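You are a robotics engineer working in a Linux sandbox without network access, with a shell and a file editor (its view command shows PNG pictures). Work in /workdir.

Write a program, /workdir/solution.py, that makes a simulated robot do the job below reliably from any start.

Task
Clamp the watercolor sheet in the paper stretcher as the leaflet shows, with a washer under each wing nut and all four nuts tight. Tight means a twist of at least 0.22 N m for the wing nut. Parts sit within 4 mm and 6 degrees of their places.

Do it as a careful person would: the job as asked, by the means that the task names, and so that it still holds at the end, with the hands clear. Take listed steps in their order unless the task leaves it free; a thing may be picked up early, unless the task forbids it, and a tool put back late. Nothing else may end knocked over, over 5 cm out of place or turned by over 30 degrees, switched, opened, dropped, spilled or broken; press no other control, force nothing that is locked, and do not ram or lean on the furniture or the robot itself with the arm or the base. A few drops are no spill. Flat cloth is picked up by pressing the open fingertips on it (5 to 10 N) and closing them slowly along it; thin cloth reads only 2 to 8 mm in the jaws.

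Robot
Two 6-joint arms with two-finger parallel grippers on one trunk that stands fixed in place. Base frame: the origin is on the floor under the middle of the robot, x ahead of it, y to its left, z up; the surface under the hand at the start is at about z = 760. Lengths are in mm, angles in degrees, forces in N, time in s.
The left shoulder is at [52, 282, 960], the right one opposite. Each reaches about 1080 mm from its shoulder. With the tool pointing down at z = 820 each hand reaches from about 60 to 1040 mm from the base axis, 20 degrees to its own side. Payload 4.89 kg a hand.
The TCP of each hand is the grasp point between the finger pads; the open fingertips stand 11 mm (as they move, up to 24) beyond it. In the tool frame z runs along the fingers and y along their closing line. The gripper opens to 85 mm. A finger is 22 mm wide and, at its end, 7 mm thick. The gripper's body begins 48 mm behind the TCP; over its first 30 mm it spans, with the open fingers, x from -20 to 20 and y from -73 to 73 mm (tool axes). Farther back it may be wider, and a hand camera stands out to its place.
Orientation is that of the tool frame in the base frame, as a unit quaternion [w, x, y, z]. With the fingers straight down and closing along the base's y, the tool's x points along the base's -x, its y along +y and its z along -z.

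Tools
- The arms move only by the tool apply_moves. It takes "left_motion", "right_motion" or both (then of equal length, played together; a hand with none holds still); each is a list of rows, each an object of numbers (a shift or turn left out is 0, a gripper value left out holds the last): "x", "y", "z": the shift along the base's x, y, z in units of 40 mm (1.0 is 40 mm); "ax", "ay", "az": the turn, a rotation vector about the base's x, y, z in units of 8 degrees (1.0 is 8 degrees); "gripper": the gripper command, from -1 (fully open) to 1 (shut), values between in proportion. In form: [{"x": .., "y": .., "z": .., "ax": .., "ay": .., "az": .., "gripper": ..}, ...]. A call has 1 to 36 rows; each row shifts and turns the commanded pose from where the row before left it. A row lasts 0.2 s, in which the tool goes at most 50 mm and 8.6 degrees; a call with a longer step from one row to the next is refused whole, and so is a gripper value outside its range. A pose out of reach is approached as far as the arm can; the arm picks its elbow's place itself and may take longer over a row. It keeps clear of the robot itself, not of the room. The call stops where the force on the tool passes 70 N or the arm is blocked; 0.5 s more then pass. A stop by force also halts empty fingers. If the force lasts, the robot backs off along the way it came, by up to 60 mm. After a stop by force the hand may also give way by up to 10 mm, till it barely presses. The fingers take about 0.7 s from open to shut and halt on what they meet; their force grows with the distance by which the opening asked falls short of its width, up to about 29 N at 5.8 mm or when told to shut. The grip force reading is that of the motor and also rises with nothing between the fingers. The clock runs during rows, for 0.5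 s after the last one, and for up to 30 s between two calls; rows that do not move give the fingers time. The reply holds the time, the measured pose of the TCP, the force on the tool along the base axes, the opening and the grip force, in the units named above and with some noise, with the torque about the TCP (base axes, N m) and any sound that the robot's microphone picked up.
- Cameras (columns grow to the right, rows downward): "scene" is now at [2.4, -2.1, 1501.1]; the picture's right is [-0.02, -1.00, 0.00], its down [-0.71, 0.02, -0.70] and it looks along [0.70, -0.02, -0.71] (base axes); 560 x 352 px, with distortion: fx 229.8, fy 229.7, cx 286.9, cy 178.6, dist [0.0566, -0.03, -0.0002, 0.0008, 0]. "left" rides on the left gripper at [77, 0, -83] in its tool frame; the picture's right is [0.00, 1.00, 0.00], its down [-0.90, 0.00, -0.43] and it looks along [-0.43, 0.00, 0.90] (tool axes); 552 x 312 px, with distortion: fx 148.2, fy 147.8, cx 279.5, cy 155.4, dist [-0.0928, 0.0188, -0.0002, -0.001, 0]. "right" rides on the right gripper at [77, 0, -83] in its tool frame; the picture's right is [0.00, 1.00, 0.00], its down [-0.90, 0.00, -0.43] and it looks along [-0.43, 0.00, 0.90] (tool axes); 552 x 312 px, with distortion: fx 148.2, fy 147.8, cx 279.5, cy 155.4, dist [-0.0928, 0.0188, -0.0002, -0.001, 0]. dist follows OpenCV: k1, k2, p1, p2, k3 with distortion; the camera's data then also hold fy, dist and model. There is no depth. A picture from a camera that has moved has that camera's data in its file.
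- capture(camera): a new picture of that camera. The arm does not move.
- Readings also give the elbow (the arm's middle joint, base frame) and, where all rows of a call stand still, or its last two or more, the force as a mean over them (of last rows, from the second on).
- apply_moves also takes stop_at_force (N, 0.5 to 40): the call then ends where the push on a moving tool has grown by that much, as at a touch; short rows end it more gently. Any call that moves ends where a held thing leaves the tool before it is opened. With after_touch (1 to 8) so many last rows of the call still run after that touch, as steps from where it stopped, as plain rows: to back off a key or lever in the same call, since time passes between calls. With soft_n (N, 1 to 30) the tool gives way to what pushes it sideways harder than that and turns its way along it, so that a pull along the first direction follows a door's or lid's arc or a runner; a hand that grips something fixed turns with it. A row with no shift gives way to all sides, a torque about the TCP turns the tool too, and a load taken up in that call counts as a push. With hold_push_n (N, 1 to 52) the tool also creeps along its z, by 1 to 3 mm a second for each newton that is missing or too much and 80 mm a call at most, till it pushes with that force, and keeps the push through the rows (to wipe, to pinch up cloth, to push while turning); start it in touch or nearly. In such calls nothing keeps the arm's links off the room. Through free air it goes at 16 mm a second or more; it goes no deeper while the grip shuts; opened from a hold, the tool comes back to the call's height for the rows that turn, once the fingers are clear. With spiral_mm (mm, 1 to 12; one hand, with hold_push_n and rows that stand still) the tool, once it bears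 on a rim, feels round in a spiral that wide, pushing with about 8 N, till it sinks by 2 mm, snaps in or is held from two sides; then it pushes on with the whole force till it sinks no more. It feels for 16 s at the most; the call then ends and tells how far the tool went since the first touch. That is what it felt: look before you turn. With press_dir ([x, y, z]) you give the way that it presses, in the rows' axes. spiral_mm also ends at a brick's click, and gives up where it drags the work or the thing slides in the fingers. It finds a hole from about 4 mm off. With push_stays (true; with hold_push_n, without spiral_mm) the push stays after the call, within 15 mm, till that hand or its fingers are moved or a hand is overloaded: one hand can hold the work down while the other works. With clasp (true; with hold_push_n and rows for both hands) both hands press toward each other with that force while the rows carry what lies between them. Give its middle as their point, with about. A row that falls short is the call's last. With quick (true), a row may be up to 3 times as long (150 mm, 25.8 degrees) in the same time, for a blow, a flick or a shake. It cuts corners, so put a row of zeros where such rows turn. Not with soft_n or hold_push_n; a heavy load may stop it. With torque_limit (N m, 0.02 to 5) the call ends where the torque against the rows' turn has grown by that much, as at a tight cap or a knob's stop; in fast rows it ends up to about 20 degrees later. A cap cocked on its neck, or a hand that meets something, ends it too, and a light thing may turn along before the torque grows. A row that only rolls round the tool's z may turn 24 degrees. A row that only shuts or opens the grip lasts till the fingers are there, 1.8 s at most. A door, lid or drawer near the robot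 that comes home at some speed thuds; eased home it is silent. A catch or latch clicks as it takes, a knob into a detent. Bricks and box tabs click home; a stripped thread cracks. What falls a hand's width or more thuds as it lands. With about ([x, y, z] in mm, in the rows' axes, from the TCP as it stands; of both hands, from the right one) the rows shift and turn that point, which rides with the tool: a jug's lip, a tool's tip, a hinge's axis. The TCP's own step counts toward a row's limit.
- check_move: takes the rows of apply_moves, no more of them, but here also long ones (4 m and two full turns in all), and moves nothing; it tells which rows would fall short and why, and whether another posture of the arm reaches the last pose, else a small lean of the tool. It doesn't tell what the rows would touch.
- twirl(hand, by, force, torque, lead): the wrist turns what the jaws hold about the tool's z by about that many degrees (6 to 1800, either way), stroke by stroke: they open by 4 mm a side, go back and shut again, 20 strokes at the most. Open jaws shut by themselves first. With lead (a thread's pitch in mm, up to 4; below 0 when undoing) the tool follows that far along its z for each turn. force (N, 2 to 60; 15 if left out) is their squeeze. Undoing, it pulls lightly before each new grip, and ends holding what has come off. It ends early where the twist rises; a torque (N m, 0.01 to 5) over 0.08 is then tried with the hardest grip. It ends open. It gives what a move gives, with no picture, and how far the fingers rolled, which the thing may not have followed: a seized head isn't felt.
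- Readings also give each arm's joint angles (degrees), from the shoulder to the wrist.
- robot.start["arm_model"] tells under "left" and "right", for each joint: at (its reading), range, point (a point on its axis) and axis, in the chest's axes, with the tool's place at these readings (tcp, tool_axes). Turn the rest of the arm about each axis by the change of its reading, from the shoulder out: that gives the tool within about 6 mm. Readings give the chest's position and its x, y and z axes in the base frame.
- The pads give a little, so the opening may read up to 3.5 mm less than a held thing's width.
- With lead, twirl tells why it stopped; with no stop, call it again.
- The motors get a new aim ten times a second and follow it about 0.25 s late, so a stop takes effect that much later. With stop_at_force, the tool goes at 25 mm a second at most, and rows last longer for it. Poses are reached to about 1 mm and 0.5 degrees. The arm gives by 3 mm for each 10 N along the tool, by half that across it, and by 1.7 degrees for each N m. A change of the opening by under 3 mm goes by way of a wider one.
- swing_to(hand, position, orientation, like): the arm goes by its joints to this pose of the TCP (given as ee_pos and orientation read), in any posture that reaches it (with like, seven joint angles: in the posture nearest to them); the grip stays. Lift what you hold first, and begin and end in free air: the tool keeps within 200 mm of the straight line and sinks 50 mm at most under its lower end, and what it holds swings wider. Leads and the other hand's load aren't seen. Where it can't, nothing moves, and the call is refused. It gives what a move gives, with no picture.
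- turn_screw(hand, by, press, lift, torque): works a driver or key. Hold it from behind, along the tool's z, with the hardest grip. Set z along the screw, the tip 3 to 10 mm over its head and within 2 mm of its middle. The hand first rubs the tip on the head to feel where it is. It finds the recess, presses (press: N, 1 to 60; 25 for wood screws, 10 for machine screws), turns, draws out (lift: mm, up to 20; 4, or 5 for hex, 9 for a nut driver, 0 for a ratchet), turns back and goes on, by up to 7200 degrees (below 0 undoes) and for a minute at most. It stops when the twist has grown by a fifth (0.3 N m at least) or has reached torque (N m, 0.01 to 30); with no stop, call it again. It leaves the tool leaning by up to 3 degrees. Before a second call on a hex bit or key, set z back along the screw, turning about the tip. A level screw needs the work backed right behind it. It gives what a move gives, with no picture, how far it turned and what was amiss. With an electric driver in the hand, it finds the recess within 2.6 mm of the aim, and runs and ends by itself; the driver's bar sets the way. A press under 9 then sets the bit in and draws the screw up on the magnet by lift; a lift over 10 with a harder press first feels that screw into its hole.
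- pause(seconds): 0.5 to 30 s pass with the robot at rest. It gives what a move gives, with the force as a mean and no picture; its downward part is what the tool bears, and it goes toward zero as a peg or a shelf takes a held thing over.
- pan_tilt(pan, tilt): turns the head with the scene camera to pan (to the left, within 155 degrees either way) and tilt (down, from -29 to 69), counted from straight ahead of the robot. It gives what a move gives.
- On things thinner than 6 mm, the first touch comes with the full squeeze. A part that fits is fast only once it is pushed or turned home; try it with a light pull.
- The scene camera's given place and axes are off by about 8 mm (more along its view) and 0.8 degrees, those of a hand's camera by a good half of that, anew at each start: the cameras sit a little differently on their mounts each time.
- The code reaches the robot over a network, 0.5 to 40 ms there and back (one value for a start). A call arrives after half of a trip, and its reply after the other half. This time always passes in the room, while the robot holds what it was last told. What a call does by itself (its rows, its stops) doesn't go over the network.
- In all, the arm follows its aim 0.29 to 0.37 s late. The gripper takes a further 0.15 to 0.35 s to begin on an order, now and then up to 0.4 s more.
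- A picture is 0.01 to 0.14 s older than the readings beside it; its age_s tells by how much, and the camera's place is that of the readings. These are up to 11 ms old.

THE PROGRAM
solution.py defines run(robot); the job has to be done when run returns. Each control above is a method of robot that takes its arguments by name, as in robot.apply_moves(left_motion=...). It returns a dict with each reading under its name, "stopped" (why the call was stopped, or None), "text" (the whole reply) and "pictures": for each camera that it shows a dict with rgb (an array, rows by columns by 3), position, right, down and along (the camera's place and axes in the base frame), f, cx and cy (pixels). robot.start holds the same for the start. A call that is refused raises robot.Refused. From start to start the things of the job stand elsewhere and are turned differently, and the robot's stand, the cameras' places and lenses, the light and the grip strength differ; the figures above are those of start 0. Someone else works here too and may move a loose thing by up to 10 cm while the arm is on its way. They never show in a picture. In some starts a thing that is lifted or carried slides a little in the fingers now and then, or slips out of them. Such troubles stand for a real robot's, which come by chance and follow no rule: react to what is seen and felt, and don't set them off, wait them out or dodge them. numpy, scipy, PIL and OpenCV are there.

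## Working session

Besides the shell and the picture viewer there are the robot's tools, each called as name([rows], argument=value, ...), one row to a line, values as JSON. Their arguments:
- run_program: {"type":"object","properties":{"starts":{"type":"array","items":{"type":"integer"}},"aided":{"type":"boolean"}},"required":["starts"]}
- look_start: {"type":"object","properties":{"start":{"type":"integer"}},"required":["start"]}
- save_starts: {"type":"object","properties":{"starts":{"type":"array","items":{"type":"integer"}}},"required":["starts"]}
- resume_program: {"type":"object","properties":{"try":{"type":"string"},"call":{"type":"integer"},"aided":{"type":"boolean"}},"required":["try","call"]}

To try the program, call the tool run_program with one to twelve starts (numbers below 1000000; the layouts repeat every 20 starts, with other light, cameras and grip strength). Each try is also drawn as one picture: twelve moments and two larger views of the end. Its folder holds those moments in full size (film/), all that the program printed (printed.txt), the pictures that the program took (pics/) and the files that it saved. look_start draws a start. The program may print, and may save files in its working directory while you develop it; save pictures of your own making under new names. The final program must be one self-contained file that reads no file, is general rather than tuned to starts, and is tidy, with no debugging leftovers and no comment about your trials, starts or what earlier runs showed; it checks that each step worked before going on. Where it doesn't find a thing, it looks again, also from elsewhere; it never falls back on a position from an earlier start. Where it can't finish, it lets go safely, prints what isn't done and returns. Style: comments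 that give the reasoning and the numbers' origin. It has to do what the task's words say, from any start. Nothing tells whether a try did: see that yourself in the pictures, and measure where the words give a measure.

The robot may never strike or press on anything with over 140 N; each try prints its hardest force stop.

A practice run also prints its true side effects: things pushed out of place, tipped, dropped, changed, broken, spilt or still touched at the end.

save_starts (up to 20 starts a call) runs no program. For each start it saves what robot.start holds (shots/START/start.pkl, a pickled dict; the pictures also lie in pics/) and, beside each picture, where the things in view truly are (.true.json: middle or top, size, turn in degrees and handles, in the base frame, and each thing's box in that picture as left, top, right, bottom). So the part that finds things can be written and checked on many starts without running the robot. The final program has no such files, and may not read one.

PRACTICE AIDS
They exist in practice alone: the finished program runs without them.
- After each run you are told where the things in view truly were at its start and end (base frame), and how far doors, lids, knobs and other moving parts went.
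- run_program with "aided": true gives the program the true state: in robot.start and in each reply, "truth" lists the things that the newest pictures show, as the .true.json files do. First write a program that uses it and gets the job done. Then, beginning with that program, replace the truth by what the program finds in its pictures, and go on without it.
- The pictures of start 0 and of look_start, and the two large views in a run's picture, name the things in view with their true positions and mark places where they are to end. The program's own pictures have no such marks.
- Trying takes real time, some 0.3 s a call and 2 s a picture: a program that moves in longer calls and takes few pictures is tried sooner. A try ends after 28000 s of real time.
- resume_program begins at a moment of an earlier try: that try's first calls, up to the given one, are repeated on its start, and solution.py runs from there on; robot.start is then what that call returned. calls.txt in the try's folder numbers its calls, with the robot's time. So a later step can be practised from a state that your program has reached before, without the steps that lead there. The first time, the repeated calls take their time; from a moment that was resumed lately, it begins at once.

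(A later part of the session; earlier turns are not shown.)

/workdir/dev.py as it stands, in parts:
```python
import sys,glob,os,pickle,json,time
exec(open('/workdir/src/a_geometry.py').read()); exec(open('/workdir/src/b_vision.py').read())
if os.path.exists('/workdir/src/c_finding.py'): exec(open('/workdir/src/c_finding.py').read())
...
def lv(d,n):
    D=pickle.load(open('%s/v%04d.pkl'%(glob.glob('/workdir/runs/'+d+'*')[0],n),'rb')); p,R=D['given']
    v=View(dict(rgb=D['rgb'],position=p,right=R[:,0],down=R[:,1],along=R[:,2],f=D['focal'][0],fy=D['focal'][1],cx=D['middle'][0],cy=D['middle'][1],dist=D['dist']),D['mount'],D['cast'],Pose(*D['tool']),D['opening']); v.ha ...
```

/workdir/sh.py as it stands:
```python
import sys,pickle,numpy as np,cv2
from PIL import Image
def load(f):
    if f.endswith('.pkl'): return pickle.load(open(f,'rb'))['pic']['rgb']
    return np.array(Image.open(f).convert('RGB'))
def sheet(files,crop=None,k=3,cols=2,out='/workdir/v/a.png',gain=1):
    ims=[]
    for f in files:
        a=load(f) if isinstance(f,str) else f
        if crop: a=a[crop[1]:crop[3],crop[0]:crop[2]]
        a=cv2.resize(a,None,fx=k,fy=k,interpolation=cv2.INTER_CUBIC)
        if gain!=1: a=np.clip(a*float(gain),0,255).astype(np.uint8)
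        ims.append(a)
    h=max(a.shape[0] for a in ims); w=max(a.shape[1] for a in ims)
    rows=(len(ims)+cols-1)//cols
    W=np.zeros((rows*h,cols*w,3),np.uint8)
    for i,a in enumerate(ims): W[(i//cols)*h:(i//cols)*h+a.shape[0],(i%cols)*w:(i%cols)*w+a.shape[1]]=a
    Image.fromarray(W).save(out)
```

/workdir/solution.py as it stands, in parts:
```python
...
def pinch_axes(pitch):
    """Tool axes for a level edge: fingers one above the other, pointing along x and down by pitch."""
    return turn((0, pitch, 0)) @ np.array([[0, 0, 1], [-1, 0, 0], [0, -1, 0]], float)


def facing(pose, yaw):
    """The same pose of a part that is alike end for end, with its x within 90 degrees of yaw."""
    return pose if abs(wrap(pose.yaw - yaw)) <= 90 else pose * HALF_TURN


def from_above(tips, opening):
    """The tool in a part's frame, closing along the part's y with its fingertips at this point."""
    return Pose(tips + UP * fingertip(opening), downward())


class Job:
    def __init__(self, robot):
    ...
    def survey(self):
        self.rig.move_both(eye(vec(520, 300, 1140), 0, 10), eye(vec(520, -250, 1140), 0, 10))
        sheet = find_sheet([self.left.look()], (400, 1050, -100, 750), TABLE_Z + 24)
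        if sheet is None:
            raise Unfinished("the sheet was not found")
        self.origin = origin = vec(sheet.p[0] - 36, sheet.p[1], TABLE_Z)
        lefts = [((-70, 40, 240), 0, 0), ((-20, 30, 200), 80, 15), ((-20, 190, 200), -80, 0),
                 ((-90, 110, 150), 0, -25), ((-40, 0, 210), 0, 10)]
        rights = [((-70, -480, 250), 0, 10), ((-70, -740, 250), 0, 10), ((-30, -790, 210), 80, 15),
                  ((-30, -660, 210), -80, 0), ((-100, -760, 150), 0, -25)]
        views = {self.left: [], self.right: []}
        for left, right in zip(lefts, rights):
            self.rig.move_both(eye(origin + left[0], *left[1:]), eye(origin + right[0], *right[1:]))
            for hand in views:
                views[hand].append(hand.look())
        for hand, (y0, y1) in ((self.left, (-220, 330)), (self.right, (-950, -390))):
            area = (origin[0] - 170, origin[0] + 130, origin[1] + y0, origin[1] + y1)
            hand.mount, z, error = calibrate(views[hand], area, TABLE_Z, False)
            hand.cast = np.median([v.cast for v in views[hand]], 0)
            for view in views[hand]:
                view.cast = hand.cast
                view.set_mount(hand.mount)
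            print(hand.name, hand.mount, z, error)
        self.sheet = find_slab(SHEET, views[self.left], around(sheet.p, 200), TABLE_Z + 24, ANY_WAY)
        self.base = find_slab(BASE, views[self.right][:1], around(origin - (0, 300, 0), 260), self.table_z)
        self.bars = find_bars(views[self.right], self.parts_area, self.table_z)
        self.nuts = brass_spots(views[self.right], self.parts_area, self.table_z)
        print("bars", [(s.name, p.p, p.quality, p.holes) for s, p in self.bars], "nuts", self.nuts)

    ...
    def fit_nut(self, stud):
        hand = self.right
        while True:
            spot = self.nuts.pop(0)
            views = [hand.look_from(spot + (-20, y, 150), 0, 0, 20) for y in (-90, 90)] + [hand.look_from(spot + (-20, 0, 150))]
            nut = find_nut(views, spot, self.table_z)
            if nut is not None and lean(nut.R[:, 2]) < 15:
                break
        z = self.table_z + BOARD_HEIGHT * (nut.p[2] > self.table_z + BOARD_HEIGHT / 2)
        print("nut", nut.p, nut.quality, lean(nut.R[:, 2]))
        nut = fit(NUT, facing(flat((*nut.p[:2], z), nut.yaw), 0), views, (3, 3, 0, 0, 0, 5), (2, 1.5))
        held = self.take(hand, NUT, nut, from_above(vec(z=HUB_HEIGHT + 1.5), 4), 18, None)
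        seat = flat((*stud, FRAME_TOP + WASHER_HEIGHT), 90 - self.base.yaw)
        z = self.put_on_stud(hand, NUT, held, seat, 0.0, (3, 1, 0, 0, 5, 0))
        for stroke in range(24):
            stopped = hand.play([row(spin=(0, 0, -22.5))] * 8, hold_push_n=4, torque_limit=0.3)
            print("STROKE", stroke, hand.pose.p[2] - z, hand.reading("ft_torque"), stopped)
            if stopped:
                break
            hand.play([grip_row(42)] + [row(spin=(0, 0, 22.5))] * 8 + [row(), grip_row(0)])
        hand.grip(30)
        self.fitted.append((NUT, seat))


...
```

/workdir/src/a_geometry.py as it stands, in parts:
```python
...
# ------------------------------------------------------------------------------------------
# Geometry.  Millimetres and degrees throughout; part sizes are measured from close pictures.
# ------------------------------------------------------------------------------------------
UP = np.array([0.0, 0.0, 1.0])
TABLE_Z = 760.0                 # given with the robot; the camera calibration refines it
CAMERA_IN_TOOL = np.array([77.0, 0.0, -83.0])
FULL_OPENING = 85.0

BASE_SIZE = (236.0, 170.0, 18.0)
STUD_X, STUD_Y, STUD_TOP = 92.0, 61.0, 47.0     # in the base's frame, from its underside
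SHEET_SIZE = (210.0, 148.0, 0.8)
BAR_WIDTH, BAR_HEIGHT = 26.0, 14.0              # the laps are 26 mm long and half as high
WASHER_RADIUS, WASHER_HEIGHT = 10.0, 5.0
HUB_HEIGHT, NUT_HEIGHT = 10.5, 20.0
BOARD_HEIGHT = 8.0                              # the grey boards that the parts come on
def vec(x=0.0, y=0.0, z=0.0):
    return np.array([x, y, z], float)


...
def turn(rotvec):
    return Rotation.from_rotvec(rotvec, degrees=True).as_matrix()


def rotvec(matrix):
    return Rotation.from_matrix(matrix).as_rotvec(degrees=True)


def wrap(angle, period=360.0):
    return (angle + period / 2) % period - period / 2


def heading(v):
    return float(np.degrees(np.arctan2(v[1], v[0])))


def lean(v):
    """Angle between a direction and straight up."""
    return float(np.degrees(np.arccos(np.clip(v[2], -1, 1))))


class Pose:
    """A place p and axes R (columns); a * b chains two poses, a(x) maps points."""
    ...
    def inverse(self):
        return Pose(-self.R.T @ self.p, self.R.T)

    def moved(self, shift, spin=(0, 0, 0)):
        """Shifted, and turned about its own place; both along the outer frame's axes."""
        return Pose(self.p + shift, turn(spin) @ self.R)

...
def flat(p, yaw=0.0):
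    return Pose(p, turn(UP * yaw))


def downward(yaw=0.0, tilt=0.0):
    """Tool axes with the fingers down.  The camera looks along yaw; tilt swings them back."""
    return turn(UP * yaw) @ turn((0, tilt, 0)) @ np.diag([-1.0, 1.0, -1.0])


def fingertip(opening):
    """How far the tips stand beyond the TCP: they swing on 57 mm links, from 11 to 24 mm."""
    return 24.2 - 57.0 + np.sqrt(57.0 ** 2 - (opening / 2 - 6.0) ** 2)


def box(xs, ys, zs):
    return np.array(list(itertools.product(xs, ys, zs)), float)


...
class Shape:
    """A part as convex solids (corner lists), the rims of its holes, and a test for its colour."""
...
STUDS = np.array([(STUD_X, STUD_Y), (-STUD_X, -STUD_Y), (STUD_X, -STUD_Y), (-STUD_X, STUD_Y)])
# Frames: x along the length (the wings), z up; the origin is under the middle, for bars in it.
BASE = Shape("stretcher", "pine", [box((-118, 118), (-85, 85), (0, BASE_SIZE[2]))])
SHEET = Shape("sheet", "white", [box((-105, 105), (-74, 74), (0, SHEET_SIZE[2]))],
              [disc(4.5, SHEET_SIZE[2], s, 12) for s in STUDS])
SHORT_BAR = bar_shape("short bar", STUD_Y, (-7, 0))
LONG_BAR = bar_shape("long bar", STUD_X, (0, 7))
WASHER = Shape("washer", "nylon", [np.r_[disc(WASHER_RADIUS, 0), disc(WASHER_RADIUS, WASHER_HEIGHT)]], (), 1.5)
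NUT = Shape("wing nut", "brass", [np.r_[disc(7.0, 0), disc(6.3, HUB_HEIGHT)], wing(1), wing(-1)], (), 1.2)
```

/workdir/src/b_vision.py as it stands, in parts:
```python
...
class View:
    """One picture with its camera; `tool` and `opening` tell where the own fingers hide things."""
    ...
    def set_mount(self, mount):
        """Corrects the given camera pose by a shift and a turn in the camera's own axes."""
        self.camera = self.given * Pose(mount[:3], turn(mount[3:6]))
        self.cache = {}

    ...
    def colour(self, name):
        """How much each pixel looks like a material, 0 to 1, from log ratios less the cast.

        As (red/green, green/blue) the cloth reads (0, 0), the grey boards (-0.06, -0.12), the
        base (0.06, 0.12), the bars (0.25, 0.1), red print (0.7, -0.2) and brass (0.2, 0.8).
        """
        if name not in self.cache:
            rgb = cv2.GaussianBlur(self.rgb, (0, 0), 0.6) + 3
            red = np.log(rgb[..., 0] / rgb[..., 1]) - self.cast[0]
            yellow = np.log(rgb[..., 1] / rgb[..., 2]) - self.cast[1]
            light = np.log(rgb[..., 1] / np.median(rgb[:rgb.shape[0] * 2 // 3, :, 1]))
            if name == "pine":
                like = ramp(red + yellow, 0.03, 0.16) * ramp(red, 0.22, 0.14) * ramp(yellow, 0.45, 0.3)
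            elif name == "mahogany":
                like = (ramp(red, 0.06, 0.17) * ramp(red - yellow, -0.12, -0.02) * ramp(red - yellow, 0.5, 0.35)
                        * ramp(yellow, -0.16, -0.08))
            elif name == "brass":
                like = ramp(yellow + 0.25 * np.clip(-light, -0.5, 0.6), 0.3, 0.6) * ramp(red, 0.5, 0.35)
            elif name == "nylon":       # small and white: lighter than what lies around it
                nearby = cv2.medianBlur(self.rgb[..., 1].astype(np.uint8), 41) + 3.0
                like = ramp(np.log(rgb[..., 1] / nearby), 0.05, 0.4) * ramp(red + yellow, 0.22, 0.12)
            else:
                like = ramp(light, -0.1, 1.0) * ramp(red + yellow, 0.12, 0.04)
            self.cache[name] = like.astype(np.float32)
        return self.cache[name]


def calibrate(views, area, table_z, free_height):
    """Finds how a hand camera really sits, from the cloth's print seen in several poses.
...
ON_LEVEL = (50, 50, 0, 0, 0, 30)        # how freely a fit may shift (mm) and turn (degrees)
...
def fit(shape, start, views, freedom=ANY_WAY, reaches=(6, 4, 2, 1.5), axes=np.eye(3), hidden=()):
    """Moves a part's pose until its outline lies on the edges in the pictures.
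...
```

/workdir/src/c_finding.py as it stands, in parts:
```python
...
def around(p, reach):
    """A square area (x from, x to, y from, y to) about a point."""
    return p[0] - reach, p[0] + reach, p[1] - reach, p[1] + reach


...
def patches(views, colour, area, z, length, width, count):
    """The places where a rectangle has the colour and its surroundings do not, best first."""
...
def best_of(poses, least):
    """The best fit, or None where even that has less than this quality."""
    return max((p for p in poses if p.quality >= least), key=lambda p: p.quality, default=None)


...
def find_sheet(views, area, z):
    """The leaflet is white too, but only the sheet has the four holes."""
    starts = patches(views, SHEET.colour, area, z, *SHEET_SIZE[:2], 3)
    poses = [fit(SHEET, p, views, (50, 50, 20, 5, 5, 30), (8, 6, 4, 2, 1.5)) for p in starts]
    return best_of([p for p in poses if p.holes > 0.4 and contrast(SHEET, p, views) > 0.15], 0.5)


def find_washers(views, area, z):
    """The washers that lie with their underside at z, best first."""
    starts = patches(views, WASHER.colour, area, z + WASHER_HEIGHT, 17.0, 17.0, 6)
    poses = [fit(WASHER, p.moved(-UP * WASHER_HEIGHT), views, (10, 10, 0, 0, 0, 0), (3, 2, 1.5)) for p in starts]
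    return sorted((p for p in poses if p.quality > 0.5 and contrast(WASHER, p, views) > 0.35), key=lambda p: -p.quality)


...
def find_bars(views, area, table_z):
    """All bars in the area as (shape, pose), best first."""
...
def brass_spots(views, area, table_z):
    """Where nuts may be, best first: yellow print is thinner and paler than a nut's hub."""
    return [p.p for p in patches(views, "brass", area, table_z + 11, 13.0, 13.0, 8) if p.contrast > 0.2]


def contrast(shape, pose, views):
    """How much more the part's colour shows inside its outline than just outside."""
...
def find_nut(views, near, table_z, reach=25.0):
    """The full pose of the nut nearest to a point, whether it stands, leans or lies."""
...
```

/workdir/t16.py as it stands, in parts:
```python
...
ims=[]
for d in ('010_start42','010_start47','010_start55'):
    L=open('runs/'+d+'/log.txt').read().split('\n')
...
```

View /workdir/v/a.png

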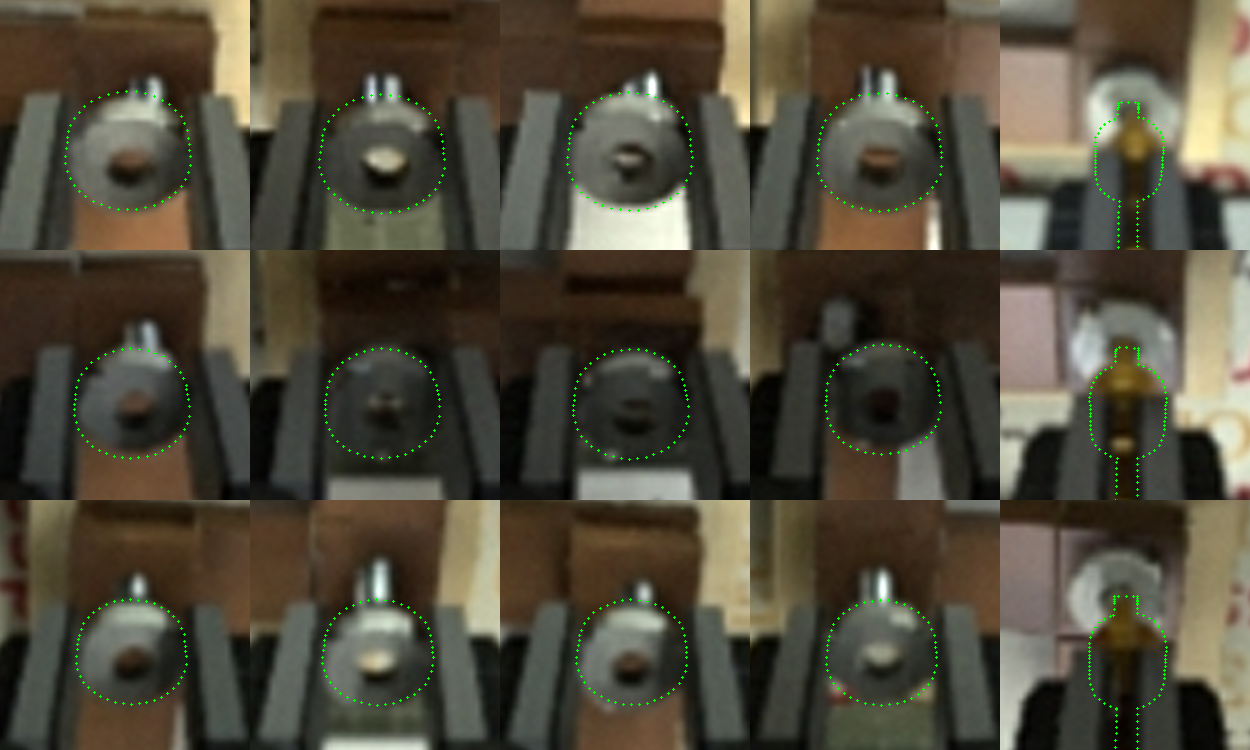

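```bash
cd /workdir && cp -r src src_old1 && python3 - <<'E'
import re
p='src/a_geometry.py'; s=open(p).read()
s=s.replace("BASE_SIZE = (236.0, 170.0, 18.0)","BASE_SIZE = (236.0, 170.0, 20.0)             # its edges are eased by 1.75 mm")
s=s.replace('''BASE = Shape("stretcher", "pine", [box((-118, 118), (-85, 85), (0, BASE_SIZE[2]))])''',
'''BASE = Shape("stretcher", "pine", [np.r_[box((-118, 118), (-85, 85), (1.75, BASE_SIZE[2] - 1.75)),
                                         box((-116.25, 116.25), (-83.25, 83.25), (0, BASE_SIZE[2]))]])''')
s=s.replace('''def lean(v):''','''def toward(yaw):
    return vec(np.cos(np.radians(yaw)), np.sin(np.radians(yaw)))


def lean(v):''')
s=s.replace('''def downward(yaw''','''def facing(pose, yaw):
    """The same pose of a part that is alike end for end, with its x within 90 degrees of yaw."""
    return pose if abs(wrap(pose.yaw - yaw)) <= 90 else pose * flat((0, 0, 0), 180)


def apart(a, b):
    """The distance between two points as seen from above."""
    return float(np.hypot(*(a - b)[:2]))


def downward(yaw''')
open(p,'w').write(s)
p='src/b_vision.py'; s=open(p).read()
s=s.replace('''            elif name == "brass":''','''            elif name == "stack":       # the stretcher with whatever is on it
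                like = np.max([self.colour(part) for part in ("pine", "mahogany", "white")], 0)
            elif name == "brass":''')
open(p,'w').write(s)
E
cat > src/d_motion.py <<'E'


# ------------------------------------------------------------------------------------------
# Moving
# ------------------------------------------------------------------------------------------
STEP, SPIN = 45.0, 8.0          # per row, a little under the robot's 50 mm and 8.6 degrees
TRAVEL_Z = TABLE_Z + 108.0      # TCP height at which the tips and a held part clear a fitted nut
MAX_ROWS = 36


class Unfinished(Exception):
    """A step cannot be done."""


class Setback(Exception):
    """A try at a step has failed; it has to begin again with a new look."""


def row(shift=(0, 0, 0), spin=(0, 0, 0)):
    """One row of apply_moves, whose units are 40 mm and 8 degrees."""
    values = np.r_[np.divide(shift, 40.0), np.divide(spin, 8.0)]
    return dict(zip(("x", "y", "z", "ax", "ay", "az"), map(float, values)))


def grip_row(opening):
    return {"gripper": float(1 - 2 * np.clip(opening / FULL_OPENING, 0, 1))}


def roll_rows(angle, step=22.5):
    """Rows that turn an upright tool about the vertical; such rows may be 24 degrees long."""
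    count = max(1, int(np.ceil(abs(angle) / step)))
    return [row(spin=UP * angle / count) for _ in range(count)]


def tool_yaw(pose):
    """The heading from the hand's camera to its fingers."""
    return heading(-pose.R[:, 0])


def rows_between(start, goal, step=STEP, count=1):
    shift, spin = goal.p - start.p, rotvec(goal.R @ start.R.T)
    count = max(count, int(np.ceil(max(np.linalg.norm(shift) / step, np.linalg.norm(spin) / SPIN))))
    return [row(shift / count, spin / count) for _ in range(count)]


def eye(place, yaw=0.0, tilt=0.0):
    """The tool pose that puts the hand's camera at a place; at tilt 25 it looks straight down."""
    R = downward(yaw, tilt)
    return Pose(place - R @ CAMERA_IN_TOOL, R)


class Rig:
    """The robot and its latest readings."""

    def __init__(self, robot):
        self.robot, self.state = robot, robot.start
        self.left, self.right = Hand(self, "left", 1), Hand(self, "right", -1)

    def call(self, control, **arguments):
        """Returns why the call was stopped, or None."""
        try:
            self.state = getattr(self.robot, control)(**arguments)
        except self.robot.Refused as refusal:
            raise Setback(f"{control} was refused: {refusal}")
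        return self.state["stopped"]

    def move_both(self, left, right):
        """Both hands go straight to their goals through free air."""
        count = max(len(rows_between(self.left.pose, left)), len(rows_between(self.right.pose, right)))
        self.call("apply_moves", left_motion=rows_between(self.left.pose, left, count=count),
                  right_motion=rows_between(self.right.pose, right, count=count))


class Hand:
    """One arm.  Every move starts from the measured pose, so errors do not add up."""

    def __init__(self, rig, name, side):
        self.rig, self.name, self.side = rig, name, side
        self.shoulder = vec(52, 282 * side, 960)
        self.mount, self.cast = np.zeros(6), None
        self.load = None

    def reading(self, what):
        return np.array(self.rig.state[f"{self.name}_{what}"], float)

    @property
    def pose(self):
        return Pose(self.reading("ee_pos"), Rotation.from_quat(np.roll(self.reading("orientation"), -1)).as_matrix())

    @property
    def opening(self):
        return float(self.reading("grip_width"))

    def bearing(self, place):
        """The tool's yaw at a place with the wrist in the middle of its 350 degrees."""
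        return heading(place - self.shoulder)

    def wound(self, pose):
        """The tool's yaw, counted so that it does not jump within the wrist's range."""
        return self.bearing(pose.p) + wrap(tool_yaw(pose) - self.bearing(pose.p))

    def look(self):
        picture = self.rig.robot.capture(camera=self.name)["pictures"][self.name]
        return View(picture, self.mount, self.cast, self.pose, self.opening)

    def play(self, rows, **options):
        for first in range(0, len(rows), MAX_ROWS):
            motion = {f"{self.name}_motion": rows[first:first + MAX_ROWS]}
            stopped = self.rig.call("apply_moves", **motion, **options)
            if stopped:
                return stopped
        return None

    def move(self, *goals, step=STEP, opening=None, **options):
        poses = [self.pose, *goals]
        rows = [r for a, b in zip(poses, poses[1:]) for r in rows_between(a, b, step)]
        if opening is not None:
            rows[0].update(grip_row(opening))
        return self.play(rows, **options)

    def shift(self, by, **options):
        return self.move(self.pose.moved(by), **options)

    def grip(self, opening):
        self.play([grip_row(opening)])

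    def lift(self):
        """The upward force on the tool as a mean over a second, which leaves 0.3 N of noise."""
        self.play([row()] * 6)
        return self.reading("force")[2]

    def go(self, *goals, **options):
        """A move through free air, which has to arrive with whatever is held."""
        stopped = self.move(*goals, **options)
        if stopped:
            raise Setback(f"the {self.name} hand was stopped: {stopped}")
        if np.linalg.norm(self.pose.p - goals[-1].p) > 25:
            raise Setback(f"the {self.name} hand cannot reach {goals[-1].p.round()}")
        if self.load and not self.holding:
            raise Setback(f"the {self.load.shape.name} has slipped out of the fingers")

    @property
    def holding(self):
        return self.load is not None and self.opening > 0.6 * self.load.width

    def travel(self, goal, opening=None):
        """Up, across and down, so that nothing on the table is in the way."""
        if self.pose.p[2] < TRAVEL_Z - 3:
            self.go(self.pose.moved(UP * (TRAVEL_Z - self.pose.p[2])))
        here, over = self.pose, goal.moved(UP * max(0.0, TRAVEL_Z - goal.p[2]))
        first, last = self.wound(here), self.wound(goal)
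        parts = int(abs(last - first) // 140) + 1       # the short way round might pass the wrist's stop
        way = [Pose(here.p + (over.p - here.p) * k / parts, downward(first + (last - first) * k / parts))
               for k in range(1, parts)]
        self.go(*way, over, *[goal] * int(goal.p[2] < TRAVEL_Z), opening=opening)

    def settle(self, goal, point=(0, 0, 0)):
        """Corrects the few millimetres by which a long move ends off, for a point that rides with the tool.

        The arm reaches poses in steps of about 1 mm and 0.6 degrees; less than half a step is left alone.
        """
        for _ in range(5):
            here = self.pose
            spin = rotvec(goal.R @ here.R.T)
            spin *= np.abs(spin) > 0.35
            shift = goal(point) - here.moved(0, spin)(point)
            shift *= np.abs(shift) > (0.6, 0.6, 1.0)
            if not (spin.any() or shift.any()):
                return
            count = max(3, len(rows_between(here, here.moved(shift, spin), 10)))
            stopped = self.play([row(shift / count, spin / count) for _ in range(count)])
            if stopped:
                raise Setback(f"the {self.name} hand was stopped: {stopped}")
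        if np.linalg.norm(shift) > 3 or np.linalg.norm(spin) > 4:
            raise Setback(f"the {self.name} hand cannot reach {goal.p.round()}")

    def look_from(self, place, yaw=0.0, tilt=0.0, opening=None):
        self.travel(eye(place, yaw, tilt), opening)
        return self.look()
E
cat > src/e_job.py <<'E'


# ------------------------------------------------------------------------------------------
# The workplace: what is where
# ------------------------------------------------------------------------------------------
SHEET_TOP = BASE_SIZE[2] + SHEET_SIZE[2]        # heights in the stretcher's frame
FRAME_TOP = SHEET_TOP + BAR_HEIGHT
NUT_SEAT = FRAME_TOP + WASHER_HEIGHT
REST_HEIGHT, PEG_HEIGHT = 24.0, 15.0            # of the sheet and the washers on their board
LEVELS = TABLE_Z + np.array([0.0, BOARD_HEIGHT, PEG_HEIGHT, SHEET_TOP, FRAME_TOP])

# Camera places (from the middle of the sheet's board), yaws and tilts.  They differ widely in yaw
# and tilt because the cameras are calibrated on them.
SURVEY = {"left": [((-70, 40, 240), 0, 0), ((-20, 30, 200), 80, 15), ((-20, 190, 200), -80, 0),
                   ((-90, 110, 150), 0, -25), ((-40, 0, 210), 0, 10)],
          "right": [((-70, -480, 250), 0, 10), ((-70, -740, 250), 0, 10), ((-30, -790, 210), 80, 15),
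                    ((-30, -660, 210), -80, 0), ((-100, -760, 150), 0, -25)]}
CLOTH_YS = {"left": (-220, 330), "right": (-950, -390)}
SEARCH_YS = {"left": (-100, 120), "right": (-320, -540, -760)}


def on_level(pose):
    """An upright part's pose, its height taken from the surface that it stands on."""
    level = LEVELS[np.abs(LEVELS - pose.p[2]).argmin()]
    return flat((*pose.p[:2], level if abs(level - pose.p[2]) < 3.5 else pose.p[2]), pose.yaw)


class Workplace:
    """Knows the table, the stretcher and the loose parts, and looks again when they are not where they were."""

    def __init__(self, robot):
        self.rig = Rig(robot)
        self.left, self.right = self.rig.left, self.rig.right
        self.origin = self.base = None
        self.fitted = []                # (shape, pose in the stretcher's frame)
        self.seen = {shape: [] for shape in (SHEET, SHORT_BAR, LONG_BAR, WASHER, NUT)}

    def first_views(self):
        yield from (View(self.rig.robot.start["pictures"][name]) for name in ("scene", "left"))
        for y, tilt in ((350, 0), (500, -10), (150, -10)):
            yield self.left.look_from(vec(520, y, 1120), 0, tilt)

    def survey(self):
        """Finds the sheet, which tells how the table is laid out, then calibrates and looks around."""
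        sheets = (find_sheet([view], (400, 1050, -100, 750), TABLE_Z + REST_HEIGHT) for view in self.first_views())
        sheet = next((s for s in sheets if s is not None), None)
        if sheet is None:
            raise Unfinished("the sheet was not found")
        self.origin = origin = vec(sheet.p[0] - 36, sheet.p[1], TABLE_Z)
        views = {self.left: [], self.right: []}
        for stations in zip(SURVEY["left"], SURVEY["right"]):
            self.rig.move_both(*(eye(origin + place, yaw, tilt) for place, yaw, tilt in stations))
            for hand in views:
                views[hand].append(hand.look())
        for hand in views:
            area = (origin[0] - 170, origin[0] + 130, *(origin[1] + CLOTH_YS[hand.name]))
            hand.mount, _, error = calibrate(views[hand], area, TABLE_Z, False)
            print(hand.name, hand.mount, error)  #D
            hand.cast = np.median([v.cast for v in views[hand]], 0)
            for view in views[hand]:
                view.cast = hand.cast
                view.set_mount(hand.mount)
        self.base = flat(origin - (0, 300, 0), 90)
        self.base = self.fit_base(views[self.right][0]) or self.base
        self.seen[SHEET] = [sheet]
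        self.seen[WASHER] = sorted(find_washers(views[self.left][:1], self.strip(-200, 200), TABLE_Z + PEG_HEIGHT)[:4],
                                   key=lambda p: p.p[1])
        for shape, pose in find_bars(views[self.right], self.strip(-1020, -150), TABLE_Z):
            self.seen[shape].append(pose)
        self.seen[NUT] = brass_spots(views[self.right], self.strip(-1020, -150), TABLE_Z)
        print("base", self.base.p, self.base.yaw, {s.name: [p.p.round() for p in v] for s, v in self.seen.items()})  #D

    def strip(self, y_from, y_to):
        """The table from its front edge to the leaflet."""
        return self.origin[0] - 220, self.origin[0] + 180, self.origin[1] + y_from, self.origin[1] + y_to

    def park(self, hand):
        rest = eye(self.origin + (-70, 330 if hand is self.left else -760, 230))
        if np.linalg.norm(hand.pose.p - rest.p) > 20:
            hand.travel(rest, FULL_OPENING)

    def use(self, hand):
        """Gets the other hand out of this one's way."""
        self.park(self.left if hand is self.right else self.right)
        return hand

    def hand_for(self, place):
        return self.use(self.left if place[1] > self.origin[1] - 180 else self.right)

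    def cover(self, base):
        return [(shape, base * seat) for shape, seat in self.fitted]

    def fit_base(self, view, hidden=()):
        starts = patches([view], "stack", self.strip(-620, 20), TABLE_Z + SHEET_TOP, *BASE_SIZE[:2], 2)
        starts = [facing(p.moved(-UP * SHEET_TOP), self.base.yaw) for p in starts]
        starts = [fit(BASE, p, [view], ON_LEVEL, (8, 6, 4), hidden=hidden) for p in starts] + [self.base]
        poses = [fit(BASE, p, [view], ON_LEVEL, (4, 2, 1.5), hidden=[*hidden, *self.cover(p)]) for p in starts]
        print("  base fits", [(p.p[:2], round(p.yaw, 2), round(p.quality, 2)) for p in poses])  #D
        return best_of(poses, 0.45)

    def see_base(self, hand, yaw=0.0):
        """Measures the stretcher from straight above, where its rim shows all round.  Returns the view."""
        for shift, height in ((0, 260), (-40, 330), (20, 230)):
            view = hand.look_from(vec(*self.base.p[:2], TABLE_Z + height) + (shift, 0, 0), yaw, 8)
            base = self.fit_base(view, [(hand.load.shape, hand.pose * hand.load.held)] if hand.load else [])
            if base is not None:
                near, self.base = apart(base.p, view.camera.p) < 45, base
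                if near:
                    return view
        raise Setback("the stretcher was not found")

    def is_fitted(self, shape, pose):
        return any(s is shape and apart(where.p, pose.p) < 10 for s, where in self.cover(self.base))

    def spot(self, shape, view):
        """Rough poses of the parts of one kind near the middle of a view, with how likely each is."""
        y = view.camera.p[1] - self.origin[1]
        area = self.strip(y - 190, y + 190)
        if shape is SHEET:
            poses = [find_sheet([view], self.strip(y - 300, y + 300), TABLE_Z + REST_HEIGHT)]
            return [(p.quality, p) for p in poses if p is not None]
        if shape is NUT:
            return [(p.contrast, p) for p in brass_spots([view], area, TABLE_Z)]
        if shape is WASHER:
            return [(p.quality, p) for p in find_washers([view], area, TABLE_Z + PEG_HEIGHT)]
        return [(p.quality + p.holes, p) for s, p in find_bars([view], self.strip(y - 260, y + 260), TABLE_Z) if s is shape]

    def guesses(self, shape):
        """Where a loose part may be: where one was seen, then what new pictures of the table show."""
        while self.seen[shape]:
            yield self.seen[shape].pop(0)
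        hands = (self.left, self.right) if shape in (SHEET, WASHER) else (self.right, self.left)
        for x, yaw in ((-50, 0), (-10, 70)):
            for hand in hands:
                self.use(hand)
                found = []
                for y in SEARCH_YS[hand.name]:
                    view = hand.look_from(self.origin + (x, y - yaw * hand.side, 240), yaw * hand.side, 10, FULL_OPENING)
                    found += self.spot(shape, view)
                tried = []
                for _, pose in sorted(found, key=lambda f: -f[0]):
                    if len(tried) < 5 and all(apart(pose.p, p) > 20 for p in tried) and not self.is_fitted(shape, pose):
                        tried.append(pose.p)
                        yield pose

    def locate(self, shape):
        """The hand to use and the exact pose of a loose part, from close pictures by that hand."""
        inspect = {SHEET: self.inspect_sheet, WASHER: self.inspect_washer, NUT: self.inspect_nut}
        for guess in self.guesses(shape):
            hand = self.use(self.left) if shape is SHEET else self.hand_for(guess.p)
            try:
                pose = inspect.get(shape, self.inspect_bar)(hand, shape, guess)
            except Setback:
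                continue
            print("locate", shape.name, guess.p, "->", pose and (pose.p, round(pose.yaw, 1), round(lean(pose.R[:, 2]), 1)))  #D
            if pose is not None and not self.is_fitted(shape, pose):
                return hand, pose
        raise Unfinished(f"no loose {shape.name} was found")

    def inspect_sheet(self, hand, shape, guess):
        views = [hand.look_from(guess.p + (-40, y, 200), 0, 10, FULL_OPENING) for y in (-40, 90)]
        return find_sheet(views, around(guess.p, 260), guess.p[2])

    def inspect_bar(self, hand, shape, guess):
        start = facing(flat(guess.p, guess.yaw), 0)
        aside = start.R[:, 1] * (-1 if start.R[0, 1] > 0 else 1)       # toward the robot, off the leaflet
        views = [hand.look_from(start((-55, 0, 140)) + 120 * aside, start.yaw, 0, 40),
                 hand.look_from(start((-55, 0, 170)), start.yaw)]
        pose = fit_bar(shape, start, views)
        level = fit(shape, flat(pose.p, pose.yaw), views, (5, 5, 5, 0, 0, 5))
        print("  bar", round(pose.quality, 2), round(pose.holes, 2), round(level.quality, 2), rotvec(start.R.T @ pose.R))  #D
        pose = level if level.quality > pose.quality - 0.04 else pose
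        return pose if pose.quality > 0.4 and pose.holes > 0.25 else None

    def inspect_washer(self, hand, shape, guess):
        views = [hand.look_from(guess.p + (-20, y, 150), 0, 0, 32) for y in (-60, 0)]
        near = [p for p in find_washers(views[1:], around(guess.p, 50), guess.p[2])]
        if not near:
            return None
        start = min(near, key=lambda p: apart(p.p, guess.p))
        ray = (start.p - views[1].camera.p) / (start.p - views[1].camera.p)[2]
        pose = best_of([fit(shape, start.moved(ray * (z - start.p[2])), views, (5, 5, 5, 0, 0, 0), (3, 2, 1.5))
                        for z in LEVELS], 0.5)
        print("  washer", pose and (pose.p, pose.quality))  #D
        return pose and fit(shape, on_level(pose), views, (3, 3, 0, 0, 0, 0), (2, 1.5))

    def inspect_nut(self, hand, shape, guess):
        views = [hand.look_from(guess.p + (-20, y, 150), 0, 0, 20) for y in (-90, 90, 0)]
        pose = find_nut(views, guess.p, TABLE_Z)
        print("  nut", pose and (pose.p, round(pose.quality, 2), lean(pose.R[:, 2])))  #D
        if pose is None or lean(pose.R[:, 2]) > 12:
            return pose
        return fit(shape, on_level(pose), views, (3, 3, 0, 0, 0, 5), (2, 1.5))


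# ------------------------------------------------------------------------------------------
# The job
# ------------------------------------------------------------------------------------------
PINCH = 14.0                    # how far the fingertips reach over the sheet's edge
TIGHT = 0.32                    # N m: well over the 0.22 asked, whatever the sensor's 0.03 of noise
NUT_TIPS = HUB_HEIGHT + 1.5     # the fingertips' height on a nut: on its wings, clear of the hub
TRIES = 7


def pinch_axes(pitch):
    """Tool axes for a level edge: fingers one above the other, pointing along x and down by pitch."""
    return turn((0, pitch, 0)) @ np.array([[0, 0, 1], [-1, 0, 0], [0, -1, 0]], float)


def from_above(tips, opening):
    """The tool in a part's frame, closing along the part's y with its fingertips at this point."""
    return Pose(tips + UP * fingertip(opening), downward())


class Load:
    """What a hand holds: its pose in the tool's frame, and how it was taken."""

    def __init__(self, shape, held, taken_at, width, opening):
        self.shape, self.held, self.taken_at, self.width, self.opening = shape, held, taken_at, width, opening


class Job(Workplace):
    def persist(self, step, *arguments):
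        """Tries a step again after a slip or a miss."""
        for attempt in range(TRIES):
            try:
                return step(*arguments, attempt)
            except Setback as setback:
                print("SETBACK", setback)  #D
                reason = setback
                self.let_go()
        raise Unfinished(reason)

    def let_go(self):
        """Puts what is still held back where it was taken, and raises the hands."""
        for hand in (self.left, self.right):
            load = hand.load
            try:
                if hand.holding:
                    hand.travel(load.taken_at.moved(UP * 25))
                    hand.move(load.taken_at, step=4, stop_at_force=4)
            except Setback:
                if hand.holding:
                    hand.shift(UP * (TABLE_Z - hand.pose.p[2]), step=4, stop_at_force=4)
            if load:
                self.seen[load.shape].insert(0, hand.pose * load.held)
                self.release(hand)
            if hand.pose.p[2] < TRAVEL_Z - 3:
                hand.shift(-25 * hand.pose.R[:, 2], step=8)
                hand.shift(UP * max(0.0, TRAVEL_Z - hand.pose.p[2]))

    def release(self, hand):
        opening, hand.load = hand.load.opening, None
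        hand.grip(opening)

    def take(self, hand, shape, pose, goal, width, opening):
        """Grips a part with the tool at `goal`, after a last look at whether it is still there."""
        self.seen[shape].insert(0, pose)
        hand.travel(goal * Pose(-UP * 30), opening)
        again = fit(shape, pose, [hand.look()], (3, 3, 0.5, 0, 0, 3), (4, 2, 1.5))
        print("take", shape.name, again.p - pose.p, round(again.quality, 2))  #D
        if again.quality < 0.25 or apart(again.p, pose.p) > 3:
            raise Setback(f"the {shape.name} has been moved")
        hand.settle(goal * Pose(-UP * 14))
        hand.move(goal, step=4, stop_at_force=5)
        if np.linalg.norm(hand.pose.p - goal.p) > 3.5:
            raise Setback(f"the fingers do not get down beside the {shape.name}")
        hand.grip(0)
        if not 0.6 * width < hand.opening < width + 3:
            hand.grip(opening)
            raise Setback(f"the fingers did not get hold of the {shape.name}")
        # The pads centre the part between them and square it up; along them it stays as it lay.
        held = Pose((hand.pose.inverse() * pose).p * (1, 0, 1), goal.R.T @ pose.R)
        hand.load = Load(shape, held, hand.pose, width, opening)
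        self.seen[shape].pop(0)
        hand.go(hand.pose.moved(UP * 25), step=10)

    # ---------------------------------------------------------------------------- the sheet
    def lay_sheet(self, attempt):
        """The left hand pinches an edge; the right one's camera watches from above the stretcher."""
        hand, sheet = self.locate(SHEET)
        self.seen[SHEET].insert(0, sheet)
        self.see_base(hand) if self.sheet_is_on(sheet) else None
        if self.sheet_is_on(sheet):
            return self.fitted.append((SHEET, Pose(UP * BASE_SIZE[2])))
        # From here on x runs from the pinched edge into the sheet, and across the stretcher from the left.
        crosswise = abs(wrap(self.base.yaw, 180)) < 45
        across = flat((0, 0, 0), 90 * crosswise)
        half, stud = (SHEET_SIZE[1] / 2, STUD_Y) if crosswise else (SHEET_SIZE[0] / 2, STUD_X)
        sheet = facing(sheet * across, -45)
        edge = flat(sheet((PINCH / 2 - half, 0, 0.4)), sheet.yaw)
        print("edge", edge.p, edge.yaw)  #D

        def pinching(pitch):
            return edge * Pose(R=pinch_axes(pitch)) * Pose(-UP * (fingertip(0) - PINCH / 2))

        grasp = pinching(36).moved(UP * 1.0)
        hand.travel(grasp.moved(-40 * grasp.R[:, 2] + 20 * UP), 14)
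        again = fit(SHEET, sheet * across.inverse(), [hand.look()], (3, 3, 1, 0, 0, 2), (6, 4, 2, 1.5))
        print("take sheet", again.p - sheet.p, again.quality)  #D
        hand.settle(grasp.moved(-25 * grasp.R[:, 2]))
        hand.move(grasp, stop_at_force=5)
        if np.linalg.norm(hand.pose.p - grasp.p) > 5:
            raise Setback("the lower finger does not get under the sheet")
        hand.grip(0)
        if hand.opening < 0.5:
            hand.grip(14)
            raise Setback("the fingers did not get hold of the sheet")
        # The sheet lies flat between the pads as soon as it is off its rest.
        held = pinching(0).inverse() * edge * Pose((half - PINCH / 2, 0, -0.4))
        hand.load = Load(SHEET, held * across.inverse(), hand.pose, SHEET_SIZE[2], 16)
        self.seen[SHEET].pop(0)
        hand.go(pinching(30).moved(30 * UP), step=8)
        hand.go(pinching(15).moved(90 * UP), step=20)

        self.right.travel(eye(self.base.p + (0, 0, 250), 90, 25))
        self.base = self.fit_base(self.right.look(), [(SHEET, hand.pose * hand.load.held)]) or self.base
        base = facing(self.base * across, -90)

        def carrying(height):
            """The sheet, far end down by 16 degrees, with its far holes this high over the studs' tips."""
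            return base * Pose((stud, 0, STUD_TOP + height), turn((0, 16, 0))) * Pose((-stud, 0, 0))

        def measured(expected):
            view, pivot = self.right.look(), Pose((PINCH / 2 - half, 0, 0))
            starts = [expected * pivot * flat((0, 0, 0), yaw) * pivot.inverse() for yaw in (0, -8, 8)]
            pose = best_of([fit(SHEET, p * across.inverse(), [view], (10, 10, 10, 3, 3, 5), (10, 6, 4, 2, 1.5))
                            for p in starts], 0.0)
            print("  sheet", round(pose.quality, 2), round(pose.holes, 2), base.inverse()(pose.p), rotvec(base.R.T @ pose.R @ across.R))  #D
            if pose.quality < 0.3:
                raise Setback("the sheet is not where the hand should have it")
            return pose * across

        hand.go(carrying(18) * held.inverse(), step=25)
        for height in (8, 4):
            held = hand.pose.inverse() * measured(hand.pose * held)
            hand.settle(carrying(height) * held.inverse(), held((stud, 0, 0)))
        on_base = BASE_SIZE[2] - STUD_TOP + 2.5
        hand.move(carrying(on_base) * held.inverse(), step=5, stop_at_force=3)
        if abs(base.inverse()(measured(hand.pose * held)((stud, 0, 0)))[2] - BASE_SIZE[2]) > 12:
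            raise Setback("the sheet's far holes did not go over their studs")

        def prying(pitch, back):
            """The tool, at 34 degrees to clear the base's edge, with the sheet's far edge on the base."""
            pivot = Pose((PINCH / 2 - half, 0, 0))
            sheet = base * Pose((half - back, 0, BASE_SIZE[2] - 1), turn((0, pitch, 0))) * Pose((-half, 0, 0))
            return sheet * pivot * Pose(R=turn((0, 34 - pitch, 0))) * pivot.inverse() * held.inverse()

        over = np.degrees(np.arcsin((STUD_TOP - BASE_SIZE[2] + 4) / (half + stud)))
        low = np.degrees(np.arcsin(15 / (2 * half - PINCH)))
        hand.go(prying(16, 0), prying(over, 2.5), step=4)
        hand.move(prying((over + low) / 2, 3), prying(low, 3), step=2, stop_at_force=6)
        self.release(hand)
        hand.shift(-25 * base.R[:, 0], step=8)
        self.park(hand)
        sheet = measured(base * Pose(UP * BASE_SIZE[2])) * across.inverse()
        self.see_base(self.right)
        if not self.sheet_is_on(sheet):
            self.seen[SHEET].insert(0, sheet)
            raise Setback("the sheet does not lie flat on the stretcher")
        self.fitted.append((SHEET, Pose(UP * BASE_SIZE[2])))

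    def sheet_is_on(self, sheet):
        holes = (self.base.inverse() * facing(sheet, self.base.yaw))(np.c_[STUDS, np.zeros(4)])
        print("  holes", holes[:, :2] - STUDS, holes[:, 2])  #D
        return np.abs(holes[:, :2] - STUDS).max() < 5 and holes[:, 2].max() < BASE_SIZE[2] + 9

    # ------------------------------------------------------------- bars, washers and nuts
    def in_hand(self, hand, view):
        """A long part's pose in the fingers is plain to see; they hide too much of a small one."""
        load = hand.load
        if load.shape.holes:
            starts = [hand.pose * load.held * Pose((x, 0, 0), turn((0, pitch, 0)))
                      for x, pitch in ((0, 0), (0, -8), (0, 8), (-10, 0), (10, 0))]
            poses = [fit(load.shape, p, [view], (10, 1, 1, 0, 5, 0.5), (6, 4, 2, 1.5), hand.pose.R) for p in starts]
            pose = best_of(poses, 0.4)
            if pose is None:
                raise Setback(f"the {load.shape.name} does not sit well in the fingers")
            now = hand.pose.inverse() * pose
            print("  held", round(pose.quality, 2), now.p - load.held.p, rotvec(now.R @ load.held.R.T))  #D
            load.held = now

    def to_stud(self, hand, seat, mouth, attempt):
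        """Carries the load over its stud or studs and lowers it till it touches or is 6 mm down them.

        `seat` is its place in the stretcher's frame and `mouth` the height of its hole's lower end.
        Returns the tool's height with that end level with the studs' tips.
        """
        load = hand.load

        def goal(height):
            return (self.base * seat).moved(UP * (STUD_TOP - mouth - seat.p[2] + height)) * load.held.inverse()

        if attempt:
            self.see_base(hand, tool_yaw(goal(0)))
        elif load.shape.holes and abs(wrap(tool_yaw(goal(0)) - tool_yaw(hand.pose))) > 10:
            for pose in (hand.pose, goal(0)):       # a bar is turned away from the leaflet
                hand.travel(Pose((min(pose.p[0], self.origin[0] + 30), pose.p[1], TRAVEL_Z), pose.R))
        hand.travel(goal(30))
        view = hand.look()
        self.in_hand(hand, view)
        hidden = self.cover(self.base) + [(load.shape, hand.pose * load.held)]
        base = fit(BASE, self.base, [view], (3, 3, 0, 0, 0, 1), (4, 2, 1.5), hidden=hidden)
        print("  hover base", round(base.quality, 2), (base.p - self.base.p)[:2], round(base.yaw - self.base.yaw, 2))  #D
        if not attempt and (base.quality < 0.3 or apart(base.p, self.base.p) > 2.5):
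            return self.to_stud(hand, seat, mouth, 1)
        hand.go(goal(8), step=10)
        hand.settle(goal(3), load.held.p)
        off = hand.pose(load.held.p) - goal(3)(load.held.p)  #D
        hand.shift(UP * (goal(-6).p[2] - hand.pose.p[2]), step=1.2, stop_at_force=4)
        print("DEPTH", load.shape.name, round(goal(0).p[2] - hand.pose.p[2], 2), "off", off[:2], "stop", bool(self.rig.state["stopped"]))  #D
        return goal(0).p[2]

    def slide_on(self, hand, seat, mouth):
        """Puts a bar or a washer over its studs, and lets go only once it is well down them."""
        for attempt in range(3):
            tips = self.to_stud(hand, seat, mouth, attempt)
            if tips - hand.pose.p[2] < 2.5 and attempt:
                hand.play([row()] * 3, hold_push_n=6, spiral_mm=4)
                print("SPIRAL", round(tips - hand.pose.p[2], 2))  #D
            if tips - hand.pose.p[2] >= 2.5:
                seated = tips - (STUD_TOP - mouth - seat.p[2])
                hand.shift(UP * (seated + 0.5 - hand.pose.p[2]), step=3, stop_at_force=7)
                print("SEATED", round(hand.pose.p[2] - seated, 2))  #D
                if tips - hand.pose.p[2] >= 4:
                    return self.release(hand)
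            hand.go(hand.pose.moved(UP * 15), step=5)
        raise Setback(f"the {hand.load.shape.name} does not go over its stud")

    def check_seat(self, hand, shape, seat, freedom):
        """Whether the part is seen in its place; if not, it is looked for there first."""
        view = self.see_base(hand, tool_yaw(hand.pose))
        pose = fit(shape, self.base * seat, [view], freedom, (4, 2, 1.5))
        off = (self.base * seat).inverse()(pose.p)
        print("CHECK", shape.name, round(pose.quality, 2), off, rotvec(pose.R.T @ (self.base * seat).R), round(contrast(shape, pose, [view]), 2))  #D
        if pose.quality < 0.35 or np.abs(off).max() > 3:
            self.seen[shape].insert(0, pose)
            raise Setback(f"the {shape.name} is not in its place")
        self.fitted.append((shape, seat))

    def fit_bar(self, shape, seat, attempt):
        hand, pose = self.locate(shape)
        # The camera has to stay on the near side of the hand or beside it, off the leaflet.
        seat = self.base.inverse() * facing(self.base * seat, np.clip(pose.yaw, -20, 20))
        self.see_base(hand, (self.base * seat).yaw)
        # The tips stay 3 mm or more above the bar's underside; a new try takes it at another spot.
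        tips = vec((0, 25, -25)[attempt % 3], 0, -4.0 if lean(pose.R[:, 2]) < 3 else -2.0)
        self.take(hand, shape, pose, pose * from_above(tips, BAR_WIDTH), BAR_WIDTH, 39)
        self.slide_on(hand, seat, shape.lap_zs[0])
        self.check_seat(hand, shape, seat, (3, 3, 3, 0, 3, 2))

    def fit_washer(self, stud, attempt):
        hand, pose = self.locate(WASHER)
        self.see_base(hand)
        seat = flat((*stud, FRAME_TOP), -self.base.yaw)
        if apart(pose.p, self.base(seat.p)) < 3:
            return self.fitted.append((WASHER, seat))
        pose = flat(pose.p, (0, 60, -60)[attempt % 3])
        self.take(hand, WASHER, pose, pose * from_above(UP * 1.0, 20), 20, 32)
        self.slide_on(hand, seat, 0.0)
        self.check_seat(hand, WASHER, seat, (3, 3, 0, 0, 0, 0))

    def stand_up(self, hand, nut):
        """Sets a nut that leans or lies upright on the sheet, where it can be taken squarely."""
        self.see_base(hand)
        along = self.base.R[:, int(abs(self.base.R[1, 1]) > 0.7)]
        room = (STUD_Y if abs(self.base.R[1, 1]) > 0.7 else STUD_X) - BAR_WIDTH / 2
        along = along * -hand.side * np.sign(along[1])
        spot = self.base(UP * SHEET_TOP) + along * (room - 35)
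        axis = nut.R[:, 2]
        if lean(axis) < 50:
            nut = facing(nut, 0)
            self.take(hand, NUT, nut, nut * from_above(UP * NUT_TIPS, 4), 3.6, 18)
            R = downward()
        else:
            # Held across the wings' tips, it comes upright as the tool tilts by 75 degrees.
            bearing = hand.bearing(nut.p)
            yaw = bearing + np.clip(wrap(heading(-axis) - bearing), -168, 168)
            grasp = Pose(nut(UP * 19), downward(yaw, -10))
            grasp.p[2] = nut(UP * 5)[2] - 7.0 + 2.5
            self.take(hand, NUT, nut, grasp * Pose(-UP * fingertip(33)), 33, 46)
            R = downward(heading(-along), 65)
        part = Pose(R=R) * hand.load.held
        goal = Pose(spot - vec(*part.p[:2], part(NUT.corners)[:, 2].min()), R)
        hand.travel(Pose(goal.p + UP * 60, downward(tool_yaw(goal))))
        hand.go(goal.moved(UP * 40))
        hand.settle(goal.moved(UP * 8))
        hand.shift(-UP * 9, step=1.2, stop_at_force=3)
        print("STAND", hand.pose.p - goal.p)  #D
        self.release(hand)
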